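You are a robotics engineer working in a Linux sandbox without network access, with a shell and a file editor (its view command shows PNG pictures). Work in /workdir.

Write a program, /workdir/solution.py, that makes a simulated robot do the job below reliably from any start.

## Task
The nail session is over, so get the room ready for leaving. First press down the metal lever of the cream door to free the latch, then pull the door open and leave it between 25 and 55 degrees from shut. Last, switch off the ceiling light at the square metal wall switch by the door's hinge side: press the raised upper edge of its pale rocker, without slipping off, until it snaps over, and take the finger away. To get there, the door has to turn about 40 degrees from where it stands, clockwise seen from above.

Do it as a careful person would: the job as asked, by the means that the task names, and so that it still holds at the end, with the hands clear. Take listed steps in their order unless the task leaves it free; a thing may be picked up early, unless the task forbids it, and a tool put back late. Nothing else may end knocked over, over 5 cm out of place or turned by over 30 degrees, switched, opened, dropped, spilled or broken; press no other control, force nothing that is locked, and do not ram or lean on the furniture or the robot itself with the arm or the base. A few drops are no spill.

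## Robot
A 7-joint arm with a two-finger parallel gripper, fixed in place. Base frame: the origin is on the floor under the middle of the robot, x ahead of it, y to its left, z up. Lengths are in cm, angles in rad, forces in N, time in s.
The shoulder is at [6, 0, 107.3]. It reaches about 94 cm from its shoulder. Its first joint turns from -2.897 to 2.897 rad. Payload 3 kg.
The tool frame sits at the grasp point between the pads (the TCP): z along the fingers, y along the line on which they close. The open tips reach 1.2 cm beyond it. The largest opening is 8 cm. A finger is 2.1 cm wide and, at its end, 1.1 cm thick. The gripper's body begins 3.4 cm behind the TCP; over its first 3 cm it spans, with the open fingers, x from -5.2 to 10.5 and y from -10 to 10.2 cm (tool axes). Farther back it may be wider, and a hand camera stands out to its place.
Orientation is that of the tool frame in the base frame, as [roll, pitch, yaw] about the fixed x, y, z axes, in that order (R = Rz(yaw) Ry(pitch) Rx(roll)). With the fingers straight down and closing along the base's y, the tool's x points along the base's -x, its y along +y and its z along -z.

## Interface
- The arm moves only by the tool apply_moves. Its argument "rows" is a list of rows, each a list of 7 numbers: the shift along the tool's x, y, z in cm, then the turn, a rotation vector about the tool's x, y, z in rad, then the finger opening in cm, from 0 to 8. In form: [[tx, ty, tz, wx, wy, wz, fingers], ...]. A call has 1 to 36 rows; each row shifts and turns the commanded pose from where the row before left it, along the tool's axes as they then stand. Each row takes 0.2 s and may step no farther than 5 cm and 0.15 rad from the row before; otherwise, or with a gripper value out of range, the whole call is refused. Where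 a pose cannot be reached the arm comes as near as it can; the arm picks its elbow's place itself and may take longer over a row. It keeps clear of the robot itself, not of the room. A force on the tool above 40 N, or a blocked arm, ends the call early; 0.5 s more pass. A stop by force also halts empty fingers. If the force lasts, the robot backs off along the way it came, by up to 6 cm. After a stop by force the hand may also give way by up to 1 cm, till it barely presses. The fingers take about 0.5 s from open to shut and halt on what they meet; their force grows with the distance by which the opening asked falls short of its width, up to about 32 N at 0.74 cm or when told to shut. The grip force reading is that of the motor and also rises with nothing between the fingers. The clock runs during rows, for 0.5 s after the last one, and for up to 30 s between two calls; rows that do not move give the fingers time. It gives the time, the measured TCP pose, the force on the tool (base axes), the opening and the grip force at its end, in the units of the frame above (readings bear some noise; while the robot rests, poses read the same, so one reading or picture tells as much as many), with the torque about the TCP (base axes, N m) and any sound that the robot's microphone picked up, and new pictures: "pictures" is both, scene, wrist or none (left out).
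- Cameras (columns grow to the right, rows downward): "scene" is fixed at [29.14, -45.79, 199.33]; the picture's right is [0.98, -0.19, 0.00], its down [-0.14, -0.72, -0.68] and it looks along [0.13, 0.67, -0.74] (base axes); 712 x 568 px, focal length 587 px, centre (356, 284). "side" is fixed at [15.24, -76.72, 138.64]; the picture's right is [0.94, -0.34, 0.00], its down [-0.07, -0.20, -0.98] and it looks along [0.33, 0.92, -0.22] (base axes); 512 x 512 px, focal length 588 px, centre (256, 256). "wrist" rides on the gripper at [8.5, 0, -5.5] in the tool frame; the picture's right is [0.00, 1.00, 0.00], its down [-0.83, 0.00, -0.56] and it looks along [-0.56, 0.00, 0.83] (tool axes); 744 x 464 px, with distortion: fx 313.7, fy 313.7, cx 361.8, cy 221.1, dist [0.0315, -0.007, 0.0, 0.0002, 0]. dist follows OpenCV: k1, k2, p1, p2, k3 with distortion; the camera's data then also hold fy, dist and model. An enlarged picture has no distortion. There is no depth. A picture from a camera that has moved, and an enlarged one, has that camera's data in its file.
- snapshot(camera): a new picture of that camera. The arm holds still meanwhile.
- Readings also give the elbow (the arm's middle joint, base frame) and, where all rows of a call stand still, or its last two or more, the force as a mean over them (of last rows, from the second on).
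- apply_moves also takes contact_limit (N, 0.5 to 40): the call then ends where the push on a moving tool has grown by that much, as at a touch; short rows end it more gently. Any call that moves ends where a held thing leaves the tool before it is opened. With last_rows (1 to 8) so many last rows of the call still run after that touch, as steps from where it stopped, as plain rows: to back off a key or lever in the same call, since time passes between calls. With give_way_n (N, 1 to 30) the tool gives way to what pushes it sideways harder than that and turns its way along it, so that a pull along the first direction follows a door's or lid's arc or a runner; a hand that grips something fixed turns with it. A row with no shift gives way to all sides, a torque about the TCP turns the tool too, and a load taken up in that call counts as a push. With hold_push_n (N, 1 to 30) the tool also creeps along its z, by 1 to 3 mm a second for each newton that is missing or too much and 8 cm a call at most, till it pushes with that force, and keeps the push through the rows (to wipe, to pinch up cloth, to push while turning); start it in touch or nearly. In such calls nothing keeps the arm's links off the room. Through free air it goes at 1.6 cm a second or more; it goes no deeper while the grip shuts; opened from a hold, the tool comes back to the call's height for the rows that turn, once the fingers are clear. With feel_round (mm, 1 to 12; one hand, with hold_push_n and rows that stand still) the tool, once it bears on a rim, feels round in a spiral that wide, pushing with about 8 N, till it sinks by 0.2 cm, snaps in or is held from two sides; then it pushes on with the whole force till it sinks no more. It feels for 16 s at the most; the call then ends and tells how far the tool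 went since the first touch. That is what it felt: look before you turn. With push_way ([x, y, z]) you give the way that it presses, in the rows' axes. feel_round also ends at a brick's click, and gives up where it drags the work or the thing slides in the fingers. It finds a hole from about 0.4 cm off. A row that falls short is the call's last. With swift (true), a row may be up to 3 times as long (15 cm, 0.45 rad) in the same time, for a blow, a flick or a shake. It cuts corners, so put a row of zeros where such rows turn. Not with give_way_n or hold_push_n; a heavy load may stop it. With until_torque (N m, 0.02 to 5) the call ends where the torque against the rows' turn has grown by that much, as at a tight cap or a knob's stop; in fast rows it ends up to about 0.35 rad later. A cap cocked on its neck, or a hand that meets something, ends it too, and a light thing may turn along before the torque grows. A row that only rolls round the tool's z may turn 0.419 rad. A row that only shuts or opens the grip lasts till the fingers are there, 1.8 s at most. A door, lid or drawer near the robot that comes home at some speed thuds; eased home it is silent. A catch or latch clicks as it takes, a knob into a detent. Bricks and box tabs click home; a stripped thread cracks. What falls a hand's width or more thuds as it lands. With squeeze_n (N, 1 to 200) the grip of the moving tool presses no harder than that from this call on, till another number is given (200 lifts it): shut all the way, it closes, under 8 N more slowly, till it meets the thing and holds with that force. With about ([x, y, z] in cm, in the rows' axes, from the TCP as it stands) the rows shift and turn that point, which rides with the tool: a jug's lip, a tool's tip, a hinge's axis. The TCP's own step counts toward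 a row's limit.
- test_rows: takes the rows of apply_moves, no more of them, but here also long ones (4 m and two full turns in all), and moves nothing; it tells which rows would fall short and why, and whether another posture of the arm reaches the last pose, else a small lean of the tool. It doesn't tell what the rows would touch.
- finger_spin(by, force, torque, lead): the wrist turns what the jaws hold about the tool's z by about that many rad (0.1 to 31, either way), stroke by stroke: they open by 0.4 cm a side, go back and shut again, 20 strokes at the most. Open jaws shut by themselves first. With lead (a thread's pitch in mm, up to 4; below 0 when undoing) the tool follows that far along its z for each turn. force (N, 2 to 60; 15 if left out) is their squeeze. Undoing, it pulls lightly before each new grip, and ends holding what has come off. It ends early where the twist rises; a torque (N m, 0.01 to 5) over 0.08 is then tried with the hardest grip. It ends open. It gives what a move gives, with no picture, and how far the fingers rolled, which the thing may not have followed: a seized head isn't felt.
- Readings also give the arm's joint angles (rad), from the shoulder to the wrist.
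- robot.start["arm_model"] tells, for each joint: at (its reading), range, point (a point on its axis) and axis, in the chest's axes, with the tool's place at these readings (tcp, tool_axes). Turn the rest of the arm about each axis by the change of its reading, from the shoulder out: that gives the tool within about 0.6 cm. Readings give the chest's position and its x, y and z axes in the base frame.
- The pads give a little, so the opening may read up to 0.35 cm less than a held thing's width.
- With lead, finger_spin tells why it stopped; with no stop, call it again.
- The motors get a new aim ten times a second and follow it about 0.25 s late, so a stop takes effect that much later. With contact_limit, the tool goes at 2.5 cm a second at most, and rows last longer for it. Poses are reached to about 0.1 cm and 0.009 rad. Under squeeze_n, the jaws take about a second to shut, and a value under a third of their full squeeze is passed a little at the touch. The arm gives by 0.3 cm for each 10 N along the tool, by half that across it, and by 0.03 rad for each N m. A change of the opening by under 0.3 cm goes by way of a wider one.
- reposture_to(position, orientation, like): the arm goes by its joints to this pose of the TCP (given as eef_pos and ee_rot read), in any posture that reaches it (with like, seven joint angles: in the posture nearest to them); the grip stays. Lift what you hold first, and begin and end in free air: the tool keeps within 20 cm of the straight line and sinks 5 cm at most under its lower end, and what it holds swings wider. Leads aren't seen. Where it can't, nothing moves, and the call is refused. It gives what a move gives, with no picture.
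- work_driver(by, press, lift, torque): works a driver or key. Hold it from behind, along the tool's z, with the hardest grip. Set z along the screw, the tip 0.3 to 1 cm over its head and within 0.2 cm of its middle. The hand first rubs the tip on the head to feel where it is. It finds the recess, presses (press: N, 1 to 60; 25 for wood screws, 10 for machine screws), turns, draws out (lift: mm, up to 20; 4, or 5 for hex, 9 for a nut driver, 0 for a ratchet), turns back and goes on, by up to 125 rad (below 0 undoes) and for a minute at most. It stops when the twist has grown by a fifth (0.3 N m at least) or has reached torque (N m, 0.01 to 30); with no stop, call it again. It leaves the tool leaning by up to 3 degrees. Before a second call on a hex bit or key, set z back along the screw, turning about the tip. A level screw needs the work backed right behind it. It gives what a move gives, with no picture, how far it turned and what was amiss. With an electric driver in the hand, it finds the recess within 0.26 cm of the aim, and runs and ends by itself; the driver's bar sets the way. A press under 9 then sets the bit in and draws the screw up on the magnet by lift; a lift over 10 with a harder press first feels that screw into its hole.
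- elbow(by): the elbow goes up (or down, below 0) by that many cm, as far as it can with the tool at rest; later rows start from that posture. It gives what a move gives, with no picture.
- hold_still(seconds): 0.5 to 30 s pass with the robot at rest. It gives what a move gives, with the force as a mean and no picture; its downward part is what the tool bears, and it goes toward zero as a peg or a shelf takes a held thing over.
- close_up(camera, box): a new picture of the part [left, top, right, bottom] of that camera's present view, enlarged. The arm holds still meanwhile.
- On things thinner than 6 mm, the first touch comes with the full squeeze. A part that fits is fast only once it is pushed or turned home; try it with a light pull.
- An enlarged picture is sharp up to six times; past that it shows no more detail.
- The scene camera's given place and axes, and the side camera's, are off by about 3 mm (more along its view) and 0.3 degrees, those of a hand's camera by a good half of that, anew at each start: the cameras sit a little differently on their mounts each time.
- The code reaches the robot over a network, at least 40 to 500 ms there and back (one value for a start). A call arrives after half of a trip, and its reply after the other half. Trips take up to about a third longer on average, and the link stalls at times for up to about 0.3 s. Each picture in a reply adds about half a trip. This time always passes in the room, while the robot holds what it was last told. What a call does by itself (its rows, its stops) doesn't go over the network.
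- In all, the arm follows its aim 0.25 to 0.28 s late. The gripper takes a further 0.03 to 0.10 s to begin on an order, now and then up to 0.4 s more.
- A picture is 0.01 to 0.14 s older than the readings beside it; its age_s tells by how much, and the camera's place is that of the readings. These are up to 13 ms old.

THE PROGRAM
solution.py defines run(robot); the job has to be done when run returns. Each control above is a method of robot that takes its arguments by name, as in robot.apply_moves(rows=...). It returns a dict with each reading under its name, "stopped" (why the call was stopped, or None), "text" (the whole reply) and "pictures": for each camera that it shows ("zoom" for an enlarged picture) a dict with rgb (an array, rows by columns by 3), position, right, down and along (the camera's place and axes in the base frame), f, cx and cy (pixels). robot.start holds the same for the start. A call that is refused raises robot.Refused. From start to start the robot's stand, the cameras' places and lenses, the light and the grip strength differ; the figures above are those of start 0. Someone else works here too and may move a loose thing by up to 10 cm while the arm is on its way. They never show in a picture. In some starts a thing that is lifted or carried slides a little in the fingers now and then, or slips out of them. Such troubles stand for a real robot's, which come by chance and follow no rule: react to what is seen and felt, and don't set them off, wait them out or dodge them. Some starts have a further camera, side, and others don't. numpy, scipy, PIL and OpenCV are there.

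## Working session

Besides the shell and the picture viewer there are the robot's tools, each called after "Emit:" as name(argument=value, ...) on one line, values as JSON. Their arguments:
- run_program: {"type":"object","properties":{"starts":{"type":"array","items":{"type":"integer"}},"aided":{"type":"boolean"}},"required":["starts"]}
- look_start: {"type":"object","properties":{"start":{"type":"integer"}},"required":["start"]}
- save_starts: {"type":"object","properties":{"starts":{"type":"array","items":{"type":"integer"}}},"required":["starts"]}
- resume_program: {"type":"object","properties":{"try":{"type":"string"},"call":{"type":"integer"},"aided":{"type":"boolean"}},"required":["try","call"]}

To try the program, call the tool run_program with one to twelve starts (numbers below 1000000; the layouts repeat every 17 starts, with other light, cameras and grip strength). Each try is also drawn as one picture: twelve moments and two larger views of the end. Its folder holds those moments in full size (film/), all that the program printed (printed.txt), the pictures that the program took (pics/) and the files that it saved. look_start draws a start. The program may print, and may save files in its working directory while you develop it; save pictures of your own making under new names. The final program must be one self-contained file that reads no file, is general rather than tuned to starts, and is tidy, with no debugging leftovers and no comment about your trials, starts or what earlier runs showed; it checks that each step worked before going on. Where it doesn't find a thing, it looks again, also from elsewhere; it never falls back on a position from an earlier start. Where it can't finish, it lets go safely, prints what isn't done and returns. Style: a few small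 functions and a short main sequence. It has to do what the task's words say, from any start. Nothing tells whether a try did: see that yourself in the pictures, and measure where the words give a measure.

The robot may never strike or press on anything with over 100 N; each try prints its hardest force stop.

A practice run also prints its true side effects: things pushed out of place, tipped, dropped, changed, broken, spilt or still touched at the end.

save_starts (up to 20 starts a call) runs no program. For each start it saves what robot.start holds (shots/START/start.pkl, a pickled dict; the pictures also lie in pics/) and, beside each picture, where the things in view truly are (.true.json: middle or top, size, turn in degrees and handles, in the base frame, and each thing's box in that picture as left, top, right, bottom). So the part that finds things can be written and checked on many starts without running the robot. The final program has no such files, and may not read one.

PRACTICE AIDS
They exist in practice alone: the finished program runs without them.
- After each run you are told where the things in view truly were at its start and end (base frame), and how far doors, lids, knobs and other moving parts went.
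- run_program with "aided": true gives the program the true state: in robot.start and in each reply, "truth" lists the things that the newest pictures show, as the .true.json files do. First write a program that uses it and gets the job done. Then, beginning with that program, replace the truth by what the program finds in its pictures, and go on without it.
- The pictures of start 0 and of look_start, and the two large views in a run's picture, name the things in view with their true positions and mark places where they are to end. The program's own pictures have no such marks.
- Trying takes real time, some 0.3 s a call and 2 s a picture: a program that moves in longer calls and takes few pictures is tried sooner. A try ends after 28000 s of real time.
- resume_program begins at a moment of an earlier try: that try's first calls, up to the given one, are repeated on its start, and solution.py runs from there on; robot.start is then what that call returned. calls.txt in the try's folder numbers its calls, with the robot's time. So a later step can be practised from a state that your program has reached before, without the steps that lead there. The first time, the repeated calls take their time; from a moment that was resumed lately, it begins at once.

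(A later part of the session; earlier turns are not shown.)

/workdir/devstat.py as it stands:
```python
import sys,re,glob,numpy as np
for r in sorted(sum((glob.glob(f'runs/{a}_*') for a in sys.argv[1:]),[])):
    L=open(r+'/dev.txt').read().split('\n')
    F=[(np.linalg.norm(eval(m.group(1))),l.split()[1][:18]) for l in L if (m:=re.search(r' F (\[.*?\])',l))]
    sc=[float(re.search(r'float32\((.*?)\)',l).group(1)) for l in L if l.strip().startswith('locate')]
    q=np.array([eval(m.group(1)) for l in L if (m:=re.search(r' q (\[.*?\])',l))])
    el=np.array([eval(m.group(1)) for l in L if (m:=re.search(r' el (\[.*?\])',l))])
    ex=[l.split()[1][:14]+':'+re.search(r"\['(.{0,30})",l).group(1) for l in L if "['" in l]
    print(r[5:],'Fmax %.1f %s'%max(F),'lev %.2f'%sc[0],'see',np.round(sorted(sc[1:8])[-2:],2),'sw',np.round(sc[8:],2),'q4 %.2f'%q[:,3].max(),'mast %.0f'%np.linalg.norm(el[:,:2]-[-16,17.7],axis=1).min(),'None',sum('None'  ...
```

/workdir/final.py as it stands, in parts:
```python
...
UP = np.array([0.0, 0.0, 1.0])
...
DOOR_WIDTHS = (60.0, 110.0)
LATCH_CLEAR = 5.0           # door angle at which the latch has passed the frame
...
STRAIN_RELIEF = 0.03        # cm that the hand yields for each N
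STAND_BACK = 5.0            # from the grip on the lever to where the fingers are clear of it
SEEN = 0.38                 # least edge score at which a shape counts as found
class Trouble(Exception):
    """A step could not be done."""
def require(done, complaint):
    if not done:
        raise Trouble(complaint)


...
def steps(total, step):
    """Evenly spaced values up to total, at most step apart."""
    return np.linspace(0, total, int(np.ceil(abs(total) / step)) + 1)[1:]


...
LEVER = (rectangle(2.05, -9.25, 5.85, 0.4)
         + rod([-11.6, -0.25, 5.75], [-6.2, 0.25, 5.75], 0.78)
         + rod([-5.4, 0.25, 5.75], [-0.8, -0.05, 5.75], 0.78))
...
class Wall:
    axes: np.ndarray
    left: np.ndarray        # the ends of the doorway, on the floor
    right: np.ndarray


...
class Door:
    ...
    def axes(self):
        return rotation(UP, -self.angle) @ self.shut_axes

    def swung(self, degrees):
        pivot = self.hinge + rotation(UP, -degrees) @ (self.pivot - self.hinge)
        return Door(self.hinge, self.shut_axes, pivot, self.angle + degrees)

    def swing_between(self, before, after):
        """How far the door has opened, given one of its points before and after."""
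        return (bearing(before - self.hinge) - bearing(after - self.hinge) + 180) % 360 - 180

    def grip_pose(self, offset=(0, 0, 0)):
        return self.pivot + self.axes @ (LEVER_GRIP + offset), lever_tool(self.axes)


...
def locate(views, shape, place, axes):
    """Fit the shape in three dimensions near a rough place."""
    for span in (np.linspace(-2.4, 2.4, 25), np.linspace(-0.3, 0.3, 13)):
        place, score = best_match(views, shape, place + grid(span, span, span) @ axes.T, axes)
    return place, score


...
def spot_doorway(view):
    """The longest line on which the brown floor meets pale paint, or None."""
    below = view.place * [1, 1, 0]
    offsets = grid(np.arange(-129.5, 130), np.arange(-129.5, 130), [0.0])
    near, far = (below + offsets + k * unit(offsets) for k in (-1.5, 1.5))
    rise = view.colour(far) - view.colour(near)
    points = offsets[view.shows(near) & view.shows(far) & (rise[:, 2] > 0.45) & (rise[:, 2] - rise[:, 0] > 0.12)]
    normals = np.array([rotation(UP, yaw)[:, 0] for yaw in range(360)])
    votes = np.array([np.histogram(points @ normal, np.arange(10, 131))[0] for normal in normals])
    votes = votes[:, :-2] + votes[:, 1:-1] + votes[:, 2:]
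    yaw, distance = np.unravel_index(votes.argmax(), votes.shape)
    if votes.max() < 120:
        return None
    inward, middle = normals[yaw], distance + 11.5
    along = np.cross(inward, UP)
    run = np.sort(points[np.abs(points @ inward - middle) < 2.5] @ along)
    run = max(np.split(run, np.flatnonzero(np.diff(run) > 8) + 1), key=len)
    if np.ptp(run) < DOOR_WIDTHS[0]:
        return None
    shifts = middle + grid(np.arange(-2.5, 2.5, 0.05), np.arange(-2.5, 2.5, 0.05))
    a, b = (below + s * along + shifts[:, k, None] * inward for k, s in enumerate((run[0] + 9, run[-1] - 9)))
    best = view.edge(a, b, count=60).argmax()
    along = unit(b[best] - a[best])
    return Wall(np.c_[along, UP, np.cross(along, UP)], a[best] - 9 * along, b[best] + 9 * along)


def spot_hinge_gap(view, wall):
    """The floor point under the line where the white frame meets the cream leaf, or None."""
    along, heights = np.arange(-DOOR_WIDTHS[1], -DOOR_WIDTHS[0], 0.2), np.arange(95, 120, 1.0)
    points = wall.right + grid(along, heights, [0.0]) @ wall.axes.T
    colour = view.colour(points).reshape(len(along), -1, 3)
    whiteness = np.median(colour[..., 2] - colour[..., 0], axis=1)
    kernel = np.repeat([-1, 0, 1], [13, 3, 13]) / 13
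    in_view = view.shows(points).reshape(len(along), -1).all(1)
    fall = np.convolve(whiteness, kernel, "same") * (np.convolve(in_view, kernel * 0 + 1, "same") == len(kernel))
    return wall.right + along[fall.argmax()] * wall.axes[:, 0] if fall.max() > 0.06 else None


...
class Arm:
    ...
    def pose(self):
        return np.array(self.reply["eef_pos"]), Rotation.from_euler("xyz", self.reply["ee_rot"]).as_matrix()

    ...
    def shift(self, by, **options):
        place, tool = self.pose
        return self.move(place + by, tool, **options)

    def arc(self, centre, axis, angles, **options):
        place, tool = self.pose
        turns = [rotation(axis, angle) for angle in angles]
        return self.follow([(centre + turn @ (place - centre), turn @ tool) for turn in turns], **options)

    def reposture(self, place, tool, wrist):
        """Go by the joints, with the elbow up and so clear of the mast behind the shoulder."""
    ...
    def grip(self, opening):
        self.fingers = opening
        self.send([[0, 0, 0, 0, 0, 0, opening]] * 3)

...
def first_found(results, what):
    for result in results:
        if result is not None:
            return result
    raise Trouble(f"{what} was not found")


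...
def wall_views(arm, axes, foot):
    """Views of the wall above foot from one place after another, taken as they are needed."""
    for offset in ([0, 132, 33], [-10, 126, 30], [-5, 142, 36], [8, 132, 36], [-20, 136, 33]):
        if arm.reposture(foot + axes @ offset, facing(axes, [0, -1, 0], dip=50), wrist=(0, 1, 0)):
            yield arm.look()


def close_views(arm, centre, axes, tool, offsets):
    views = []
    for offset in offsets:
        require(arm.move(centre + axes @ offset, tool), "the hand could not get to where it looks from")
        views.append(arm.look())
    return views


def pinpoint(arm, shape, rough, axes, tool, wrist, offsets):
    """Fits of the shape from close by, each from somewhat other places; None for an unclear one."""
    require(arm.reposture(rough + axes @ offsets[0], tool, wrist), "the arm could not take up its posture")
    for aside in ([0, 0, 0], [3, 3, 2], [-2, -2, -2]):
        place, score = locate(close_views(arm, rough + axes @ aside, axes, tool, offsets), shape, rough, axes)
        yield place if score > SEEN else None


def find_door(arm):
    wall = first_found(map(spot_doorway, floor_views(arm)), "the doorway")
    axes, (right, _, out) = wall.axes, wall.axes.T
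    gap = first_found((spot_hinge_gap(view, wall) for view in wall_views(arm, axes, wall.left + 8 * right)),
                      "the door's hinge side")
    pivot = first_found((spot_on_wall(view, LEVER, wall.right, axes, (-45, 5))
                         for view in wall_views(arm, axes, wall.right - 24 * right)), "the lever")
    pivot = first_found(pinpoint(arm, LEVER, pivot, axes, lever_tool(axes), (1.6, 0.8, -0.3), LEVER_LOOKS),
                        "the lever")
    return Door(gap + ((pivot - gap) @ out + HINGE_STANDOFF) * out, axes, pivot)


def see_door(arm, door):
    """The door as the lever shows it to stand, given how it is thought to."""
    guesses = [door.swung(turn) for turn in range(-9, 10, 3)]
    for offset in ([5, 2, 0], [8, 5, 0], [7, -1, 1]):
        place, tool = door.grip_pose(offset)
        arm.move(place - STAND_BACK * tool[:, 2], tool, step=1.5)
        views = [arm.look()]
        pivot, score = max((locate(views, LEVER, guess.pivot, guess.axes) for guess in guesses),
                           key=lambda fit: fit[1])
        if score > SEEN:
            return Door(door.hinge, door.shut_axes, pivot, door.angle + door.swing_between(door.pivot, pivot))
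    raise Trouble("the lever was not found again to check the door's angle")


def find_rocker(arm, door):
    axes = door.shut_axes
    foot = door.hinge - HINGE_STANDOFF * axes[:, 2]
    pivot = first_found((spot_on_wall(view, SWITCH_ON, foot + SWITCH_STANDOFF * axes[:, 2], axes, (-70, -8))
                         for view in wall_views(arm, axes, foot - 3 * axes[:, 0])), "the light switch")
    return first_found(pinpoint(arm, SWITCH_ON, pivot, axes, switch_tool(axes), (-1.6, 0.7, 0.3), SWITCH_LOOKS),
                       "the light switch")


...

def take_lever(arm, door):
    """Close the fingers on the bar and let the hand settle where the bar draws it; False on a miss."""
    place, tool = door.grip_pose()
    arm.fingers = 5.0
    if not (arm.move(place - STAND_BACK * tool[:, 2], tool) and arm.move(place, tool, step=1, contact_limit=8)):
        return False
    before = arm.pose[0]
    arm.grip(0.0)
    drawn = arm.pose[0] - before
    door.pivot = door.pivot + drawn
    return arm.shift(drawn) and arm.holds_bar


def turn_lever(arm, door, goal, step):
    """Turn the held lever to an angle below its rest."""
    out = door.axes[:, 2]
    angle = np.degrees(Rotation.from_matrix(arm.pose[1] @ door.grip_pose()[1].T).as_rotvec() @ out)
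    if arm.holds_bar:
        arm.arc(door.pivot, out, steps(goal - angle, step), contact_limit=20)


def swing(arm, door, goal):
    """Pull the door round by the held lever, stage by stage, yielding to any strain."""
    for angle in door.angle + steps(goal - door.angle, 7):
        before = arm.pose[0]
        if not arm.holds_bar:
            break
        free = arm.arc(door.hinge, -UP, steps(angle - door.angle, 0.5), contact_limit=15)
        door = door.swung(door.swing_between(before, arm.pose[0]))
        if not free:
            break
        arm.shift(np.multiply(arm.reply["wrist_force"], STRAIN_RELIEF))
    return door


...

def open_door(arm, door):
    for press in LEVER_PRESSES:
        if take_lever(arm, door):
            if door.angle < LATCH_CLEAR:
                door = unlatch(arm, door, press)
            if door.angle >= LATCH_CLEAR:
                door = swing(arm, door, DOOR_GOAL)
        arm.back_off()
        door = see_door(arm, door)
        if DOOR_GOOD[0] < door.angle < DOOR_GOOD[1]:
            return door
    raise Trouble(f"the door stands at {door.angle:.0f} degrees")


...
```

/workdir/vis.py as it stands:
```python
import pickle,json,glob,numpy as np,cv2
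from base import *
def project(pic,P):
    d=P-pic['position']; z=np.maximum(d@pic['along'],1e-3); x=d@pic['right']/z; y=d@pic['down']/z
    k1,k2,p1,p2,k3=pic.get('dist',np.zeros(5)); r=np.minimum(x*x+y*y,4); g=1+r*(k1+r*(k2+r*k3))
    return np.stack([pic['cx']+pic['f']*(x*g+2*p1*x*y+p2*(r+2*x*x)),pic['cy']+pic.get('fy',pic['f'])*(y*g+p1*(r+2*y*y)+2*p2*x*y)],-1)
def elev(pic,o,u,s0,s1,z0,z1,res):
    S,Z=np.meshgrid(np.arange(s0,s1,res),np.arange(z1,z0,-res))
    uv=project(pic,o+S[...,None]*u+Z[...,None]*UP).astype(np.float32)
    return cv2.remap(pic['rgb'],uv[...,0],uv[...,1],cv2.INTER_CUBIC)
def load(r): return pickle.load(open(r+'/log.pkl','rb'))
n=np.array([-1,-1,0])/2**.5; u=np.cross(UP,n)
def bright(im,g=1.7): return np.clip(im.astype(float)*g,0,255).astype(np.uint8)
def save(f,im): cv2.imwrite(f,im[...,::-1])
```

Emit:
run_program(starts=[102,103,104], aided=true)

```text
start 102: the program ran to its end; ended at 229 s after 144 calls; force stops 0; side effects: none; picture: runs/009_start102/film.png
truly, at the start (base frame, cm): door lever middle [96.2, 20.0, 102.1], turned to -0.0 degrees (shut 0.0, open 40.0); door middle [75.8, 40.4, 99.9], turned to 0.0 degrees (shut 0.0, open 100.0); light switch rocker middle [27.1, 83.7, 119.3], turned to 7.0 degrees (shut -7.0, open 7.0)
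truly, at the end (base frame, cm): door lever middle [55.8, -1.0, 102.1], turned to -0.0 degrees (shut 0.0, open 40.0); door middle [52.8, 27.7, 99.9], turned to 39.1 degrees (shut 0.0, open 100.0); light switch rocker middle [27.1, 83.7, 119.3], turned to -7.0 degrees (shut -7.0, open 7.0)
truly, parts that move: door lever turns from 0 (shut) to 40 (open) degrees: -0 at the start, -0 to 38.3 on the way, -0 at the end; door turns from 0 (shut) to 100 (open) degrees: 0 at the start, 0 to 39.1 on the way, 39.1 at the end; light switch rocker turns from -7 (shut) to 7 (open) degrees: 7 at the start, -7 to 7 on the way, -7 at the end
Done: the door stands at 39 degrees and the light is off.

start 103: the program ran to its end; ended at 245 s after 145 calls; force stops 0; side effects: none; picture: runs/009_start103/film.png
truly, at the start (base frame, cm): door lever middle [99.7, 16.5, 102.1], turned to -0.0 degrees (shut 0.0, open 40.0); door middle [79.3, 36.9, 99.9], turned to 0.0 degrees (shut 0.0, open 100.0); light switch rocker middle [30.7, 80.2, 119.3], turned to 7.0 degrees (shut -7.0, open 7.0)
truly, at the end (base frame, cm): door lever middle [60.1, -4.4, 102.1], turned to -0.0 degrees (shut 0.0, open 40.0); door middle [56.8, 24.3, 99.9], turned to 38.4 degrees (shut 0.0, open 100.0); light switch rocker middle [30.7, 80.2, 119.3], turned to -7.0 degrees (shut -7.0, open 7.0)
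truly, parts that move: door lever turns from 0 (shut) to 40 (open) degrees: -0 at the start, -0 to 37.7 on the way, -0 at the end; door turns from 0 (shut) to 100 (open) degrees: 0 at the start, 0 to 38.4 on the way, 38.4 at the end; light switch rocker turns from -7 (shut) to 7 (open) degrees: 7 at the start, -7 to 7 on the way, -7 at the end
Done: the door stands at 38 degrees and the light is off.

start 104: the program ran to its end; ended at 199 s after 102 calls; force stops 0; side effects: none; picture: runs/009_start104/film.png
truly, at the start (base frame, cm): door lever middle [92.7, 16.5, 102.1], turned to -0.0 degrees (shut 0.0, open 40.0); door middle [72.3, 36.9, 99.9], turned to 0.0 degrees (shut 0.0, open 100.0); light switch rocker middle [23.6, 80.2, 119.3], turned to 7.0 degrees (shut -7.0, open 7.0)
truly, at the end (base frame, cm): door lever middle [53.4, -4.4, 102.1], turned to -0.0 degrees (shut 0.0, open 40.0); door middle [49.9, 24.3, 99.9], turned to 38.1 degrees (shut 0.0, open 100.0); light switch rocker middle [23.6, 80.2, 119.3], turned to 7.0 degrees (shut -7.0, open 7.0)
truly, parts that move: door lever turns from 0 (shut) to 40 (open) degrees: -0 at the start, -0 to 38 on the way, -0 at the end; door turns from 0 (shut) to 100 (open) degrees: 0 at the start, 0 to 38.3 on the way, 38.1 at the end; light switch rocker turns from -7 (shut) to 7 (open) degrees: 7 at the start, 7 to 7 on the way, 7 at the end
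Not done: switching off the light (the light switch was not found).
```

```bash
cd /workdir && for r in runs/009_*; do echo == $r; cut -c1-150 $r/faults.txt; grep "\['" $r/dev.txt | sed 's/ q \[.*el \[[^]]*\]//' | cut -c1-200; done; python devstat.py 009 | cut -c1-60
```

```text
== runs/009_start102
spot_doorway 1 (np.float64(-44.959705039846334), array([42.47, 71.29,  0.  ]), array([105.51,   8.33,   0.  ]))
spot_doorway 2 (np.float64(-44.92098192589405), array([42.17, 71.59,  0.  ]), array([106.26,   7.68,   0.  ]))
spot_doorway 3 (np.float64(-44.88030574007906), array([42.2 , 71.48,  0.  ]), array([105.83,   8.11,   0.  ]))
spot_doorway 4 (np.float64(-44.94841853880884), array([53.57, 60.23,  0.  ]), array([105.62,   8.28,   0.  ]))
spot_doorway 5 None
spot_hinge_gap 1 [46.87 66.91  0.  ]
spot_hinge_gap 2 [46.87 66.91  0.  ]
spot_hinge_gap 3 [46.87 66.91  0.  ]
spot_hinge_gap 4 [46.87 66.91  0.  ]
spot_hinge_gap 5 [46.87 66.91  0.  ]
spot_on_wall 1 [ 98.68  16.47 101.15]
spot_on_wall 2 [ 98.79  16.37 101.15]
spot_on_wall 3 [ 98.26  16.26 101.3 ]
spot_on_wall 4 [ 98.57  16.58 101.15]
spot_on_wall 5 [ 98.26  16.26 101.55]
pin 0 [ 97.94  16.08 101.85]
pin 1 [ 97.94  16.08 101.9 ]
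pin 2 [ 97.94  16.01 101.9 ]
swung 0.05890994539547023 [-0.1, 0.8, 1.3] stopped in row 3: the force on the tool changed by as much as was asked; the commanded pose now lies on the
swung 5.9688546593157525 [0.1, 0.4, 2.1] None
lost at 21.931734540875738
swung 21.931734540875738 [-0.7, -1.0, -0.4] None
swung 38.09419970937185 [-1.1, -0.8, 0.5] None
spot_on_wall 6 [ 27.27  83.65 119.15]
spot_on_wall 7 [ 27.27  83.65 119.15]
spot_on_wall 8 [ 26.92  82.73 119.6 ]
spot_on_wall 9 [ 27.17  83.76 119.15]
spot_on_wall 10 [ 27.06  83.87 119.15]
pin 0 [ 27.31  83.97 119.3 ]
pin 1 [ 27.31  83.97 119.25]
pin 2 [ 27.34  84.08 119.3 ]
pressed 5.0
pressed 8.0
47 arc<swing<sw2<unlatch 57.7 [87.9, 18.02, 100.38] F [-0.1, 0.8, 1.3] o 1.6 ['stopped in row 3: the force on the tool changed by as much as was asked; the commanded pos']
137 move<press_rocker<pr2<switch_off 222.3 [26.05, 82.85, 120.49] F [-1.0, -0.4, 1.3] o 0.01 ['heard: click', 'stopped in row 19: the force on the tool changed by as much as was asked; the commanded p
== runs/009_start103
spot_doorway 1 (np.float64(-44.28745287368888), array([24.2, 86.9,  0. ]), array([107.75,   5.4 ,   0.  ]))
spot_doorway 2 (np.float64(-45.205562978513385), array([45.54, 66.86,  0.  ]), array([107.32,   4.64,   0.  ]))
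spot_doorway 3 (np.float64(-45.201474003574766), array([45.57, 66.75,  0.  ]), array([108.34,   3.52,   0.  ]))
spot_doorway 4 (np.float64(-44.1676454915256), array([30.57, 81.07,  0.  ]), array([107.67,   6.17,   0.  ]))
spot_doorway 5 (np.float64(-45.28778698452366), array([45.68, 67.87,  0.  ]), array([107.36,   5.56,   0.  ]))
spot_hinge_gap 1 [50.38 63.12  0.  ]
spot_hinge_gap 2 [50.24 63.26  0.  ]
spot_hinge_gap 3 [50.24 63.26  0.  ]
spot_hinge_gap 4 [50.38 63.12  0.  ]
spot_hinge_gap 5 [50.24 63.26  0.  ]
spot_on_wall 1 [101.71  12.55 101.4 ]
spot_on_wall 2 [101.64  12.62 101.4 ]
spot_on_wall 3 [101.11  12.52 101.7 ]
spot_on_wall 4 [101.6   12.66 101.4 ]
spot_on_wall 5 [101.21  12.41 101.7 ]
pin 0 [101.71  12.55 101.85]
pin 1 [101.74  12.65 101.85]
pin 2 [101.81  12.58 101.85]
swung 0.07538474362831948 [1.9, -0.7, 2.5] stopped in row 2: the force on the tool changed by as much as was asked; the commanded pose now lies on the
swung 5.973038523477271 [2.0, -1.1, 3.5] None
lost at 21.994392611406198
swung 21.994392611406198 [-1.0, 0.0, 0.1] None
swung 37.92432615289715 [-0.2, -3.9, -0.1] None
spot_on_wall 6 [ 31.02  80.54 118.8 ]
spot_on_wall 7 [ 31.09  80.47 118.75]
spot_on_wall 8 [ 31.09  80.47 118.7 ]
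spot_on_wall 9 [ 31.02  80.54 118.8 ]
spot_on_wall 10 [ 30.95  80.61 118.8 ]
pin 0 [ 31.06  80.57 119.05]
pin 1 [ 31.09  80.61 119.05]
pin 2 [ 31.09  80.68 119.05]
pressed 5.0
pressed 8.0
47 arc<swing<sw2<unlatch 65.3 [91.82, 14.37, 100.31] F [1.9, -0.7, 2.5] o 1.56 ['stopped in row 2: the force on the tool changed by as much as was asked; the commanded pos']
138 move<press_rocker<pr2<switch_off 237.1 [29.66, 79.24, 120.41] F [-1.2, -2.1, 0.0] o 0.0 ['heard: click', 'stopped in row 16: the force on the tool changed by as much as was asked; the commanded po
== runs/009_start104
spot_doorway 1 (np.float64(-45.089490483155146), array([43.69, 62.35,  0.  ]), array([101.6 ,   4.26,   0.  ]))
spot_doorway 2 (np.float64(-45.107044312698456), array([33.04, 73.29,  0.  ]), array([102.41,   3.66,   0.  ]))
spot_doorway 3 (np.float64(-44.96049094416058), array([39.12, 67.14,  0.  ]), array([103.17,   3.19,   0.  ]))
spot_doorway 4 (np.float64(-45.09401452429899), array([58.27, 47.77,  0.  ]), array([102.23,   3.66,   0.  ]))
spot_doorway 5 None
spot_hinge_gap 1 [43.21 62.87  0.  ]
spot_hinge_gap 2 [43.21 62.87  0.  ]
spot_hinge_gap 3 [43.35 62.73  0.  ]
spot_hinge_gap 4 [43.35 62.73  0.  ]
spot_hinge_gap 5 [43.21 62.87  0.  ]
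spot_on_wall 1 [ 94.78  12.41 101.4 ]
spot_on_wall 2 [ 94.99  12.2  101.4 ]
spot_on_wall 3 [ 94.25  12.3  101.7 ]
spot_on_wall 4 [ 94.68  12.51 101.4 ]
spot_on_wall 5 [ 94.99  12.2  101.4 ]
pin 0 [ 94.04  12.44 101.9 ]
pin 1 [ 94.07  12.55 101.9 ]
pin 2 [ 94.    12.41 101.95]
swung 0.14247790591105058 [1.2, 0.6, 2.3] stopped in row 2: the force on the tool changed by as much as was asked; the commanded pose now lies on the 
swung 5.957209763670846 [-0.1, 1.1, 2.3] None
lost at 21.992650326862105
swung 21.992650326862105 [0.4, 0.3, 0.6] None
swung 38.152498416489465 [-1.3, 1.6, -2.0] None
spot_on_wall 6 [ 23.76  79.98 119.15]
spot_on_wall 7 [ 23.76  79.98 119.15]
spot_on_wall 8 [ 23.44  79.03 119.6 ]
spot_on_wall 9 [ 23.86  79.88 119.15]
47 arc<swing<sw2<unlatch 70.9 [83.9, 14.39, 100.46] F [1.2, 0.6, 2.3] o 1.57 ['stopped in row 2: the force on the tool changed by as much as was asked; the commanded pos']
65 arc<turn_lever<unlatch<open_door 124.5 [78.72, 10.43, 101.96] F [0.4, -0.6, -1.4] o 1.55 ['heard: thud']
009_start102 Fmax 6.8 arc<swing<sw2<open lev 0.56 see [0.55 
 0.14 0.09 0.59 0.59 0.52 0.59 0.52 0.48 0.61] q4 2.91 mast 
009_start103 Fmax 10.1 arc<swing<sw2<unla lev 0.58 see [0.58
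 0.13 0.09 0.6  0.59 0.52 0.6  0.54 0.48 0.62] q4 2.82 mast 
009_start104 Fmax 7.3 arc<swing<sw2<open lev 0.57 see [0.55 
 0.13 0.1 ] q4 2.98 mast 20 None 12 ['arc<swing<sw2<:stopped
```

```bash
cd /workdir && ls runs/007_start211/pics | grep wrist.png | tr '\n' ' '; python - <<'EOF'
import cv2,numpy as np,glob,pickle
im=[]
for r in ('007_start211','006_start103','008_start529','007_start1059'):
    f=sorted(glob.glob(f'runs/{r}/pics/*wrist.png'))[5]; print(f)
    im.append(np.clip(cv2.imread(f)*1.5,0,255).astype(np.uint8))
cv2.imwrite('pics/see.png',np.vstack([np.hstack(im[:2]),np.hstack(im[2:])]))
import json
D=[]
for f in glob.glob('shots/*/start.pkl'):
    s=pickle.load(open(f,'rb')); T={t['name']:t for t in json.load(open(f.replace('start.pkl','pics/000_wrist.true.json')))['things']}
    D.append((np.array(T['door lever']['pivot'])-s['eef_pos'])@[.707,.707,0])
print(np.sort(np.round(D)))
EOF
```

```text
000_wrist.png 002_wrist.png 005_wrist.png 008_wrist.png 011_wrist.png 043_wrist.png 047_wrist.png 051_wrist.png 053_wrist.png 055_wrist.png 064_wrist.png 066_wrist.png 069_wrist.png runs/007_start211/pics/043_wrist.png
runs/006_start103/pics/043_wrist.png
runs/008_start529/pics/045_wrist.png
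runs/007_start1059/pics/043_wrist.png
[22. 22. 22. 23. 25. 27. 27. 27. 27. 27. 29. 30. 31. 33. 33. 34. 35. 36.
 36. 37. 38. 38. 38. 40. 40. 41. 43. 43. 44. 45. 46. 47. 48. 54. 54. 57.
 60.]
```

View /workdir/pics/see.png

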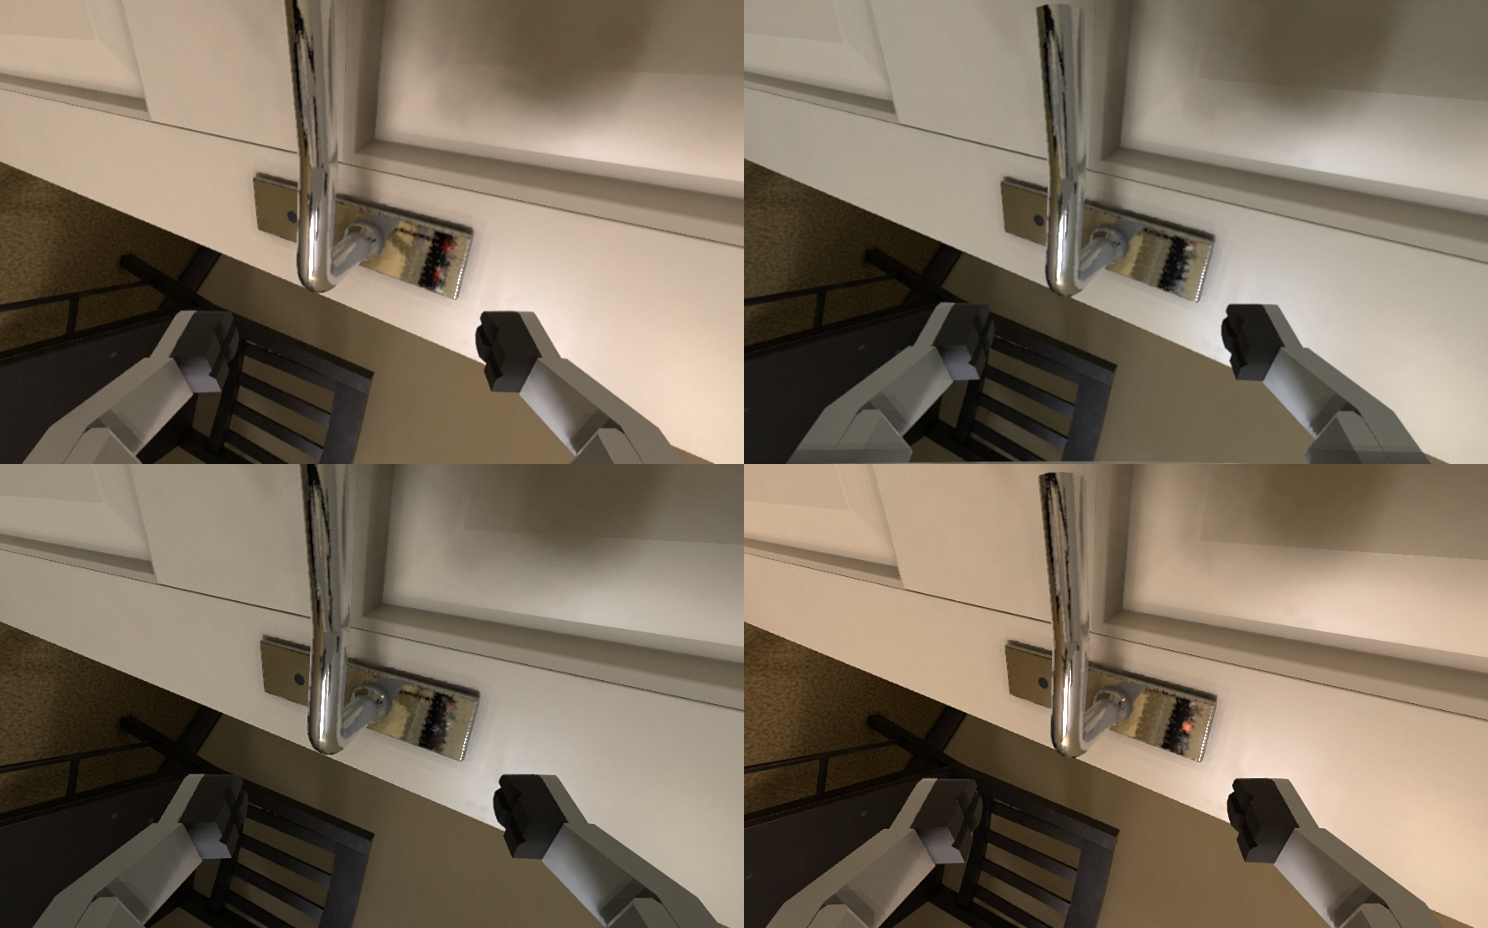

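```bash
cd /workdir && cat > ev4.py <<'EOF'
from vis import *
import final as F, kin
ax=np.c_[u,UP,n]
d=F.Door(np.array([42.9,62.9,0]),ax,np.array([94.0,12.3,102])).swung(38.2)
pts=np.array([d.pivot+d.axes@p for a,b,r in F.LEVER for p in (a,b)])
for off in ([0,0,0],[5,2,0],[4,2,0],[4,6,0],[5,6,0],[4,9,0],[5,9,0],[5,12,0],[6,12,0],[4,12,0],[5,7,1.5],[5,4,1.5],[6,15,0]):
    p,R=d.grip_pose(off); p=p-5*R[:,2]
    c=p+R@[8.5,0,-5.5]; M=np.array([R@[0,1,0],R@[-.83,0,-.56],R@[-.56,0,.83]]); q=(pts-c)@M.T; px=q[:,:2]/q[:,2:]*313.7+[361.8,221.1]
    j,e=kin.ik(p,R,np.array([0.3,-.85,-.35,2.96,2.0,0.05,-.78]))
    print(off,px.min(0).round(),px.max(0).round(),j.round(2),round(e,2))
print(kin.rng.T)
EOF
python ev4.py
python - <<'EOF'
s=open('/workdir/final.py').read()
s=s.replace('''    if np.ptp(run) < DOOR_WIDTHS[0]:
        return None
''','''    if np.ptp(run) < DOOR_WIDTHS[0]:
        return None
    run = run[run > run[-1] - np.mean(DOOR_WIDTHS)]
''')
open('/workdir/final.py','w').write(s)
EOF
python ev2.py 2>&1 | head -1
```

```text
[0, 0, 0] [282. 179.] [484. 376.] [ 0.17 -0.83 -0.14  2.99  2.27  0.13 -0.87] 0.0
[5, 2, 0] [257.  26.] [468. 306.] [ 0.37 -0.93 -0.47  2.95  1.9  -0.04 -0.73] 0.0
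[4, 2, 0] [258.  59.] [464. 318.] [ 0.34 -0.92 -0.41  2.96  1.96 -0.01 -0.74] 0.0
[4, 6, 0] [220.  54.] [397. 295.] [ 0.59 -1.05 -0.54  2.84  2.05 -0.29 -0.89] 0.0
[5, 6, 0] [218.  24.] [398. 283.] [ 0.61 -1.07 -0.6   2.83  2.05 -0.31 -0.94] 0.0
[4, 9, 0] [181.  50.] [353. 280.] [ 0.66 -1.09 -0.55  2.76  2.14 -0.4  -0.98] 0.0
[5, 9, 0] [176.  23.] [354. 268.] [ 0.68 -1.1  -0.59  2.74  2.14 -0.42 -1.02] 0.0
[5, 12, 0] [134.  23.] [315. 255.] [ 0.73 -1.12 -0.58  2.66  2.2  -0.5  -1.08] 0.0
[6, 12, 0] [127.  -4.] [315. 243.] [ 0.74 -1.13 -0.61  2.64  2.2  -0.52 -1.11] 0.0
[4, 12, 0] [140.  47.] [315. 266.] [ 0.72 -1.1  -0.54  2.67  2.2  -0.49 -1.04] 0.0
[5, 7, 1.5] [225.  28.] [393. 267.] [ 0.63 -1.15 -0.59  2.82  2.12 -0.4  -1.02] 0.0
[5, 4, 1.5] [252.  29.] [439. 281.] [ 0.55 -1.11 -0.6   2.9   2.03 -0.28 -0.94] 0.0
[6, 15, 0] [91. -2.] [282. 232.] [-0.34 -1.07  0.04  2.92  1.12  0.57  0.28] 0.0
[[-2.86 -1.73 -2.86  0.1  -2.86 -0.58 -3.65]
 [ 2.86  1.73  2.86  3.04  2.86  3.12  2.08]]
37 [ -0.1  -73.22   0.01  11.47   0.15] [0.11 1.17 0.36 0.66 0.37] [ -0.3  -74.79  -0.6   10.06  -0.51] [  0.17 -67.71   0.69  12.59   1.08]
```

```bash
cd /workdir && python - <<'EOF'
s=open('final.py').read()
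def rep(a,b):
    global s
    assert s.count(a)==1,(a,s.count(a)); s=s.replace(a,b)
rep('''    left: np.ndarray        # the ends of the doorway, on the floor
    right: np.ndarray
''','''    corner: np.ndarray      # where the doorway ends on the lever's side, on the floor
''')
s=s.replace('wall.right','wall.corner')
rep("a[best] - 9 * along, b[best] + 9 * along)","b[best] + 9 * along)")
rep('''    gap = first_found((spot_hinge_gap(view, wall) for view in wall_views(arm, axes, wall.left + 8 * right)),
                      "the door's hinge side")
''','''    gap = first_found((spot_hinge_gap(view, wall)
                       for view in wall_views(arm, axes, wall.corner - np.mean(DOOR_WIDTHS) * right)),
                      "the door's hinge side")
''')
rep("([5, 2, 0], [8, 5, 0], [7, -1, 1])","([4, 6, 0], [4, 2, 0], [4.5, 8, 0])")
rep('''    require(arm.reposture(rough + axes @ offsets[0], tool, wrist), "the arm could not take up its posture")
''','''    require(any(arm.reposture(rough + axes @ offset, tool, wrist) for offset in offsets),
            "the arm could not take up its posture")
''')
rep("[-20, 136, 33]","[-16, 132, 28]")
open('final.py','w').write(s)
EOF
cat > fault2.py <<'EOF'


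_run2 = run
def run(robot):
    g = globals(); notes = open('faults.txt', 'w')
    def say(*a):
        with np.printoptions(precision=2, suppress=True):
            print(*[str(x).replace('\n', '') for x in a], file=notes, flush=True)
    tk, k = g['take_lever'], []
    def tk2(arm, door):
        k.append(1)
        r = tk(arm, Door(door.hinge, door.shut_axes, door.pivot + door.axes[:, 2] * 3.5, door.angle) if len(k) == 1 else door)
        say('take', r, arm.reply['opening']); return r
    g['take_lever'] = tk2
    sw, lost = g['swing'], []
    def sw2(arm, door, goal):
        if not lost:
            lost.append(1); arm.shift(-3.5 * arm.pose[1][:, 2], step=.7); say('slipped', arm.reply['opening'], arm.reply['stopped'], arm.reply['wrist_force'])
        door = sw(arm, door, goal); say('swung', door.angle, arm.reply['wrist_force'], arm.reply['stopped']); return door
    g['swing'] = sw2
    sd, loc = g['see_door'], g['locate']
    def sd2(arm, door):
        n = [0]
        def loc2(*a):
            n[0] += 1; p, s = loc(*a)
            if n[0] % 7 == 4: say('  see', p, s)
            return p, (s if n[0] > 14 else 0)
        g['locate'] = loc2
        try: door = sd(arm, door)
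        finally: g['locate'] = loc
        say('seen', door.angle); return door
    g['see_door'] = sd2
    _run2(robot)
EOF
cat final.py dev_tail.py fault2.py > solution.py
```

```text
(no output)
```

Emit:
run_program(starts=[102,103,104], aided=true)

```text
start 102: the program ran to its end; ended at 134 s after 73 calls; force stops 0; side effects: none; picture: runs/010_start102/film.png
truly, at the start (base frame, cm): door lever middle [96.2, 20.0, 102.1], turned to -0.0 degrees (shut 0.0, open 40.0); door middle [75.8, 40.4, 99.9], turned to 0.0 degrees (shut 0.0, open 100.0); light switch rocker middle [27.1, 83.7, 119.3], turned to 7.0 degrees (shut -7.0, open 7.0)
truly, at the end (base frame, cm): door lever middle [53.6, -1.3, 102.1], turned to -0.0 degrees (shut 0.0, open 40.0); door middle [51.6, 27.5, 99.9], turned to 40.9 degrees (shut 0.0, open 100.0); light switch rocker middle [27.1, 83.7, 119.3], turned to -7.0 degrees (shut -7.0, open 7.0)
truly, parts that move: door lever turns from 0 (shut) to 40 (open) degrees: -0 at the start, -0 to 38.8 on the way, -0 at the end; door turns from 0 (shut) to 100 (open) degrees: 0 at the start, 0 to 40.9 on the way, 40.9 at the end; light switch rocker turns from -7 (shut) to 7 (open) degrees: 7 at the start, -7 to 7 on the way, -7 at the end
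Done: the door stands at 41 degrees and the light is off.

start 103: the program ran to its end; ended at 143 s after 73 calls; force stops 0; side effects: none; picture: runs/010_start103/film.png
truly, at the start (base frame, cm): door lever middle [99.7, 16.5, 102.1], turned to -0.0 degrees (shut 0.0, open 40.0); door middle [79.3, 36.9, 99.9], turned to 0.0 degrees (shut 0.0, open 100.0); light switch rocker middle [30.7, 80.2, 119.3], turned to 7.0 degrees (shut -7.0, open 7.0)
truly, at the end (base frame, cm): door lever middle [58.7, -4.6, 102.1], turned to -0.0 degrees (shut 0.0, open 40.0); door middle [56.0, 24.1, 99.9], turned to 39.6 degrees (shut 0.0, open 100.0); light switch rocker middle [30.7, 80.2, 119.3], turned to -7.0 degrees (shut -7.0, open 7.0)
truly, parts that move: door lever turns from 0 (shut) to 40 (open) degrees: -0 at the start, -0 to 39.6 on the way, -0 at the end; door turns from 0 (shut) to 100 (open) degrees: 0 at the start, 0 to 42.2 on the way, 39.6 at the end; light switch rocker turns from -7 (shut) to 7 (open) degrees: 7 at the start, -7 to 7 on the way, -7 at the end
Done: the door stands at 39 degrees and the light is off.

start 104: the program ran to its end; ended at 154 s after 73 calls; force stops 1, the hardest at 42 N; side effects: none; picture: runs/010_start104/film.png
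truly, at the start (base frame, cm): door lever middle [92.7, 16.5, 102.1], turned to -0.0 degrees (shut 0.0, open 40.0); door middle [72.3, 36.9, 99.9], turned to 0.0 degrees (shut 0.0, open 100.0); light switch rocker middle [23.6, 80.2, 119.3], turned to 7.0 degrees (shut -7.0, open 7.0)
truly, at the end (base frame, cm): door lever middle [50.2, -4.8, 102.1], turned to -0.0 degrees (shut 0.0, open 40.0); door middle [48.1, 24.0, 99.9], turned to 40.8 degrees (shut 0.0, open 100.0); light switch rocker middle [23.6, 80.2, 119.3], turned to -7.0 degrees (shut -7.0, open 7.0)
truly, parts that move: door lever turns from 0 (shut) to 40 (open) degrees: -0 at the start, -0 to 37.7 on the way, -0 at the end; door turns from 0 (shut) to 100 (open) degrees: 0 at the start, 0 to 40.8 on the way, 40.8 at the end; light switch rocker turns from -7 (shut) to 7 (open) degrees: 7 at the start, -7 to 7 on the way, -7 at the end
Done: the door stands at 41 degrees and the light is off.
```

```bash
cd /workdir && for r in runs/010_*; do echo == $r; cut -c1-150 $r/faults.txt; grep "\['" $r/dev.txt | sed 's/ q \[.*el \[[^]]*\]//' | cut -c1-200; grep -E "leave_door" $r/dev.txt | cut -c1-170; done
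```

```text
== runs/010_start102
take False 0.0
  see [ 98.47  15.86 101.45] 0.5488762
  see [ 98.04  16.   101.85] 0.49178413
  see [ 98.19  16.   101.5 ] 0.5242287
seen -0.11774287037266618
take True 1.56
slipped 1.72 None [-2.0, 1.9, -6.8]
swung 5.907803683586025 [-0.5, 1.7, -3.7] None
swung 38.10321009450692 [0.8, -0.5, -0.2] None
  see [54.17 -3.97 99.15] 0.3126043
  see [ 55.05  -3.3  101.4 ] 0.3028327
  see [ 53.19  -6.25 101.05] 0.35191843
seen 40.82583901435058
33 arc<turn_lever<unlatch<open_door 65.5 [80.31, 12.34, 101.85] F [-1.6, 1.2, -11.4] o 1.59 ['stopped in row 31: the force on the tool changed by as much as was asked; the commanded po']
66 move<press_rocker<switch_off 126.6 [26.14, 82.78, 120.4] F [-1.5, -1.4, 0.3] o 0.0 ['heard: click', 'stopped in row 17: the force on the tool changed by as much as was asked; the commanded po']
53 leave_door 104.8 [26.31, 33.61, 112.18] F [1.1, -1.7, 0.2] o 8.02 q [1.63, -0.86, -0.36, 2.83, 1.77, -0.17, -0.42] el [10.0, -18.0, 134.0] 
== runs/010_start103
take False 0.0
  see [102.19  12.5  101.45] 0.58800465
  see [101.55  12.65 101.9 ] 0.52126265
  see [103.18  12.71 100.25] 0.53205204
seen -0.9354937870730566
take True 1.59
slipped 1.61 None [8.0, -9.3, 5.4]
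swung 5.977281439019578 [3.3, -5.8, 3.7] None
swung 38.244462684379386 [0.5, -1.4, 2.3] None
  see [56.99 -8.01 98.4 ] 0.3376928
  see [ 61.63 -11.16  98.35] 0.30124
  see [ 57.7   -8.89 101.85] 0.4495379
seen 39.434806966125194
66 move<press_rocker<switch_off 135.3 [29.55, 79.3, 120.21] F [-0.4, -0.9, -0.1] o 0.0 ['heard: click', 'stopped in row 13: the force on the tool changed by as much as was asked; the commanded po']
53 leave_door 112.8 [31.12, 35.89, 110.53] F [0.1, -0.5, 0.1] o 8.01 q [0.24, -0.78, 0.64, 2.81, 1.87, 0.77, -0.23] el [-12.0, 1.0, 134.0] 
== runs/010_start104
take False 0.01
  see [ 94.58  12.37 101.55] 0.55852
  see [ 94.16  12.44 101.9 ] 0.5216035
  see [ 94.37  12.51 101.45] 0.5317984
seen -0.19821613723371456
take True 1.58
slipped 1.7 None [2.1, -1.7, -10.7]
swung 5.844632493084475 [-1.6, 3.4, -6.9] None
swung 38.06534610510511 [1.1, 1.0, 0.3] None
  see [50.3  -9.   99.73] 0.31304994
  see [54.38 -7.81 99.38] 0.29452664
  see [ 49.61  -9.14 100.38] 0.3493789
seen 40.78849543138881
33 arc<turn_lever<unlatch<open_door 74.2 [76.62, 8.77, 101.88] F [0.8, 0.1, -15.2] o 1.56 ['stops so far: 1, the hardest at 42 N', 'stopped in row 36: the force on the tool passed its limit at 42 N (t
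34 arc<swing<sw2<open_door 77.9 [70.18, 5.25, 101.88] F [1.4, -2.7, -21.4] o 1.56 ['stops so far: 1, the hardest at 42 N']
35 move<shift<swing<sw2 79.0 [70.22, 5.27, 101.88] F [1.3, 1.0, -4.2] o 1.56 ['stops so far: 1, the hardest at 42 N']
36 arc<swing<sw2<open_door 82.8 [63.61, 2.57, 101.78] F [-1.3, 3.7, 1.5] o 1.56 ['stops so far: 1, the hardest at 42 N']
37 move<shift<swing<sw2 83.9 [63.59, 2.57, 101.8] F [-0.9, 1.5, 1.1] o 1.56 ['stops so far: 1, the hardest at 42 N']
38 arc<swing<sw2<open_door 87.6 [56.67, 0.63, 101.85] F [1.5, -2.3, 1.4] o 1.56 ['stops so far: 1, the hardest at 42 N']
39 move<shift<swing<sw2 88.8 [56.86, 0.68, 101.84] F [1.3, -1.8, 0.1] o 1.56 ['stops so far: 1, the hardest at 42 N']
40 arc<swing<sw2<open_door 92.5 [49.72, -0.51, 101.81] F [-0.8, -2.0, -0.2] o 1.56 ['stops so far: 1, the hardest at 42 N']
41 move<shift<swing<sw2 93.6 [49.75, -0.5, 101.82] F [1.4, -0.7, -0.2] o 1.56 ['stops so far: 1, the hardest at 42 N']
42 arc<swing<sw2<open_door 97.2 [42.73, -0.9, 101.82] F [0.0, -1.0, 3.3] o 1.56 ['stops so far: 1, the hardest at 42 N']
43 move<shift<swing<sw2 98.3 [42.87, -0.9, 101.84] F [1.1, 1.0, 0.3] o 1.56 ['stops so far: 1, the hardest at 42 N']
44 grip<back_off<open_door 101.2 [42.66, -0.87, 101.91] F [-0.9, 1.5, -0.7] o 4.55 ['stops so far: 1, the hardest at 42 N']
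45 move<shift<back_off<open_door 103.0 [38.7, -1.87, 103.93] F [0.0, 0.3, 0.7] o 4.55 ['stops so far: 1, the hardest at 42 N']
46 grip<back_off<open_door 104.7 [38.73, -1.87, 103.94] F [-0.1, 0.9, -0.6] o 7.97 ['stops so far: 1, the hardest at 42 N']
47 move<see_door<sd2<w 106.8 [41.7, -5.65, 110.3] F [0.4, -0.8, 0.0] o 7.97 ['stops so far: 1, the hardest at 42 N']
49 move<see_door<sd2<w 110.2 [41.55, -5.56, 106.33] F [-0.1, -0.3, -0.3] o 7.97 ['stops so far: 1, the hardest at 42 N']
51 move<see_door<sd2<w 113.8 [41.78, -6.09, 112.15] F [-0.2, -0.4, -0.3] o 7.97 ['stops so far: 1, the hardest at 42 N']
53 leave_door 119.4 [24.17, 31.32, 112.12] F [-0.6, 0.4, -0.5] o 7.97 ['stops so far: 1, the hardest at 42 N']
54 reposture<wall_views<find_rocker 124.0 [17.85, 42.17, 131.98] F [0.4, -0.3, -1.0] o 7.97 ['stops so far: 1, the hardest at 42 N']
56 reposture<pinpoint<find_rocker 127.6 [10.95, 64.56, 131.18] F [0.4, 0.4, -0.5] o 7.97 ['stops so far: 1, the hardest at 42 N']
57 move<close_views<pinpoint 128.7 [11.03, 64.59, 131.15] F [-0.3, -0.6, -0.2] o 7.97 ['stops so far: 1, the hardest at 42 N']
59 move<close_views<pinpoint 131.3 [10.91, 64.48, 114.25] F [0.1, -0.2, 0.2] o 7.97 ['stops so far: 1, the hardest at 42 N']
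61 move<close_views<pinpoint 133.6 [9.63, 70.38, 123.06] F [0.6, -0.1, 0.1] o 7.97 ['stops so far: 1, the hardest at 42 N']
63 grip<press_rocker<switch_off 136.5 [9.64, 70.36, 123.06] F [0.6, 0.4, 1.0] o 0.0 ['stops so far: 1, the hardest at 42 N']
64 move<press_rocker<switch_off 138.2 [20.2, 76.58, 120.6] F [-0.4, 1.1, 0.2] o 0.0 ['stops so far: 1, the hardest at 42 N']
65 move<press_rocker<switch_off 140.0 [21.65, 77.98, 120.63] F [0.8, 0.1, 0.4] o 0.0 ['stops so far: 1, the hardest at 42 N']
66 move<press_rocker<switch_off 144.9 [22.79, 79.03, 120.54] F [-0.8, -1.8, -1.0] o 0.0 ['heard: click', 'stops so far: 1, the hardest at 42 N', 'stopped in row 20: the force on the tool changed by as
67 move<press_rocker<switch_off 146.6 [20.28, 76.6, 120.66] F [0.0, -0.1, 0.3] o 0.0 ['stops so far: 1, the hardest at 42 N']
68 move<close_views<switch_off 148.2 [9.59, 70.25, 123.36] F [0.1, -0.2, -0.9] o 8.02 ['stops so far: 1, the hardest at 42 N']
70 move<close_views<switch_off 150.5 [11.01, 64.55, 114.47] F [-0.4, -0.3, -0.1] o 8.02 ['stops so far: 1, the hardest at 42 N']
72 move<close_views<switch_off 153.0 [11.11, 64.73, 131.34] F [-0.3, -0.7, -0.4] o 8.02 ['stops so far: 1, the hardest at 42 N']
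53 leave_door 119.4 [24.17, 31.32, 112.12] F [-0.6, 0.4, -0.5] o 7.97 q [1.83, -1.04, -0.56, 2.76, 2.18, -0.34, -1.03] el [16.0, -22.0, 129.0] ['stops so far: 1, the hard
```

```bash
cd /workdir && python - <<'EOF'
s=open('final.py').read()
def rep(a,b):
    global s
    assert s.count(a)==1,(a,s.count(a)); s=s.replace(a,b)
a=s.index('def see_door'); b=s.index('def find_rocker')
s=s[:a]+'''def see_door(arm, door):
    """The door as its lever shows it to stand, given how it is thought to."""
    guesses = [door.swung(turn) for turn in range(-9, 10, 3)]
    place, tool = door.grip_pose()
    for offsets in ([[4, 2, 0], [4, 7, 0]], [[4.5, 9, 0], [3, 4, 0]]):
        views = close_views(arm, place - STAND_BACK * tool[:, 2], door.axes, tool, offsets)
        pivot, score = max((locate(views, LEVER, guess.pivot, guess.axes) for guess in guesses),
                           key=lambda fit: fit[1])
        if score > SEEN:
            return Door(door.hinge, door.shut_axes, pivot, door.angle + door.swing_between(door.pivot, pivot))
    raise Trouble("the lever was not found again to check the door's angle")


'''+s[b:]
a=s.index('def turn_lever'); b=s.index('def open_door')
s=s[:a]+'''def turn_lever(arm, door, goal, step, force):
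    """Turn the held lever to an angle below its rest; False if it resists or has slipped out."""
    out = door.axes[:, 2]
    angle = np.degrees(Rotation.from_matrix(arm.pose[1] @ door.grip_pose()[1].T).as_rotvec() @ out)
    return arm.holds_bar and arm.arc(door.pivot, out, steps(goal - angle, step), contact_limit=force)


def swing(arm, door, goal):
    """Pull the door round by the held lever, stage by stage, yielding to any strain."""
    for angle in door.angle + steps(goal - door.angle, 7):
        free = arm.holds_bar and arm.arc(door.hinge, -UP, steps(angle - door.angle, 0.5), contact_limit=15)
        door = door.swung(door.swing_between(door.grip_pose()[0], arm.pose[0]))
        if not free:
            break
        arm.shift(np.multiply(arm.reply["wrist_force"], STRAIN_RELIEF))
    return door


def unlatch(arm, door, press):
    """Press the lever, draw the door past its latch, and ease the lever back up."""
    turn_lever(arm, door, press, step=2, force=20)
    door = swing(arm, door, LATCH_CLEAR + 1)
    for goal, step in ((12, 2), (6, 0.5), (0, 0.25)):
        if not turn_lever(arm, door, goal, step, force=12):
            break
    return door


'''+s[b:]
open('final.py','w').write(s)
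f=open('fault2.py').read()
f=f.replace("arm.shift(-3.5 * arm.pose[1][:, 2], step=.7)","arm.grip(3.0)").replace("n[0] > 14","n[0] > 7")
f=f.replace("def sw2(arm, door, goal):\n","def sw2(arm, door, goal):\n        if len(lost) == 1 and goal < 10:\n            lost.append(1); arm.shift(-3.5 * arm.pose[1][:, 2], step=.7)\n")
open('fault3.py','w').write(f)
EOF
cat final.py dev_tail.py fault3.py > solution.py; python -c "import solution"
```

```text
(no output)
```

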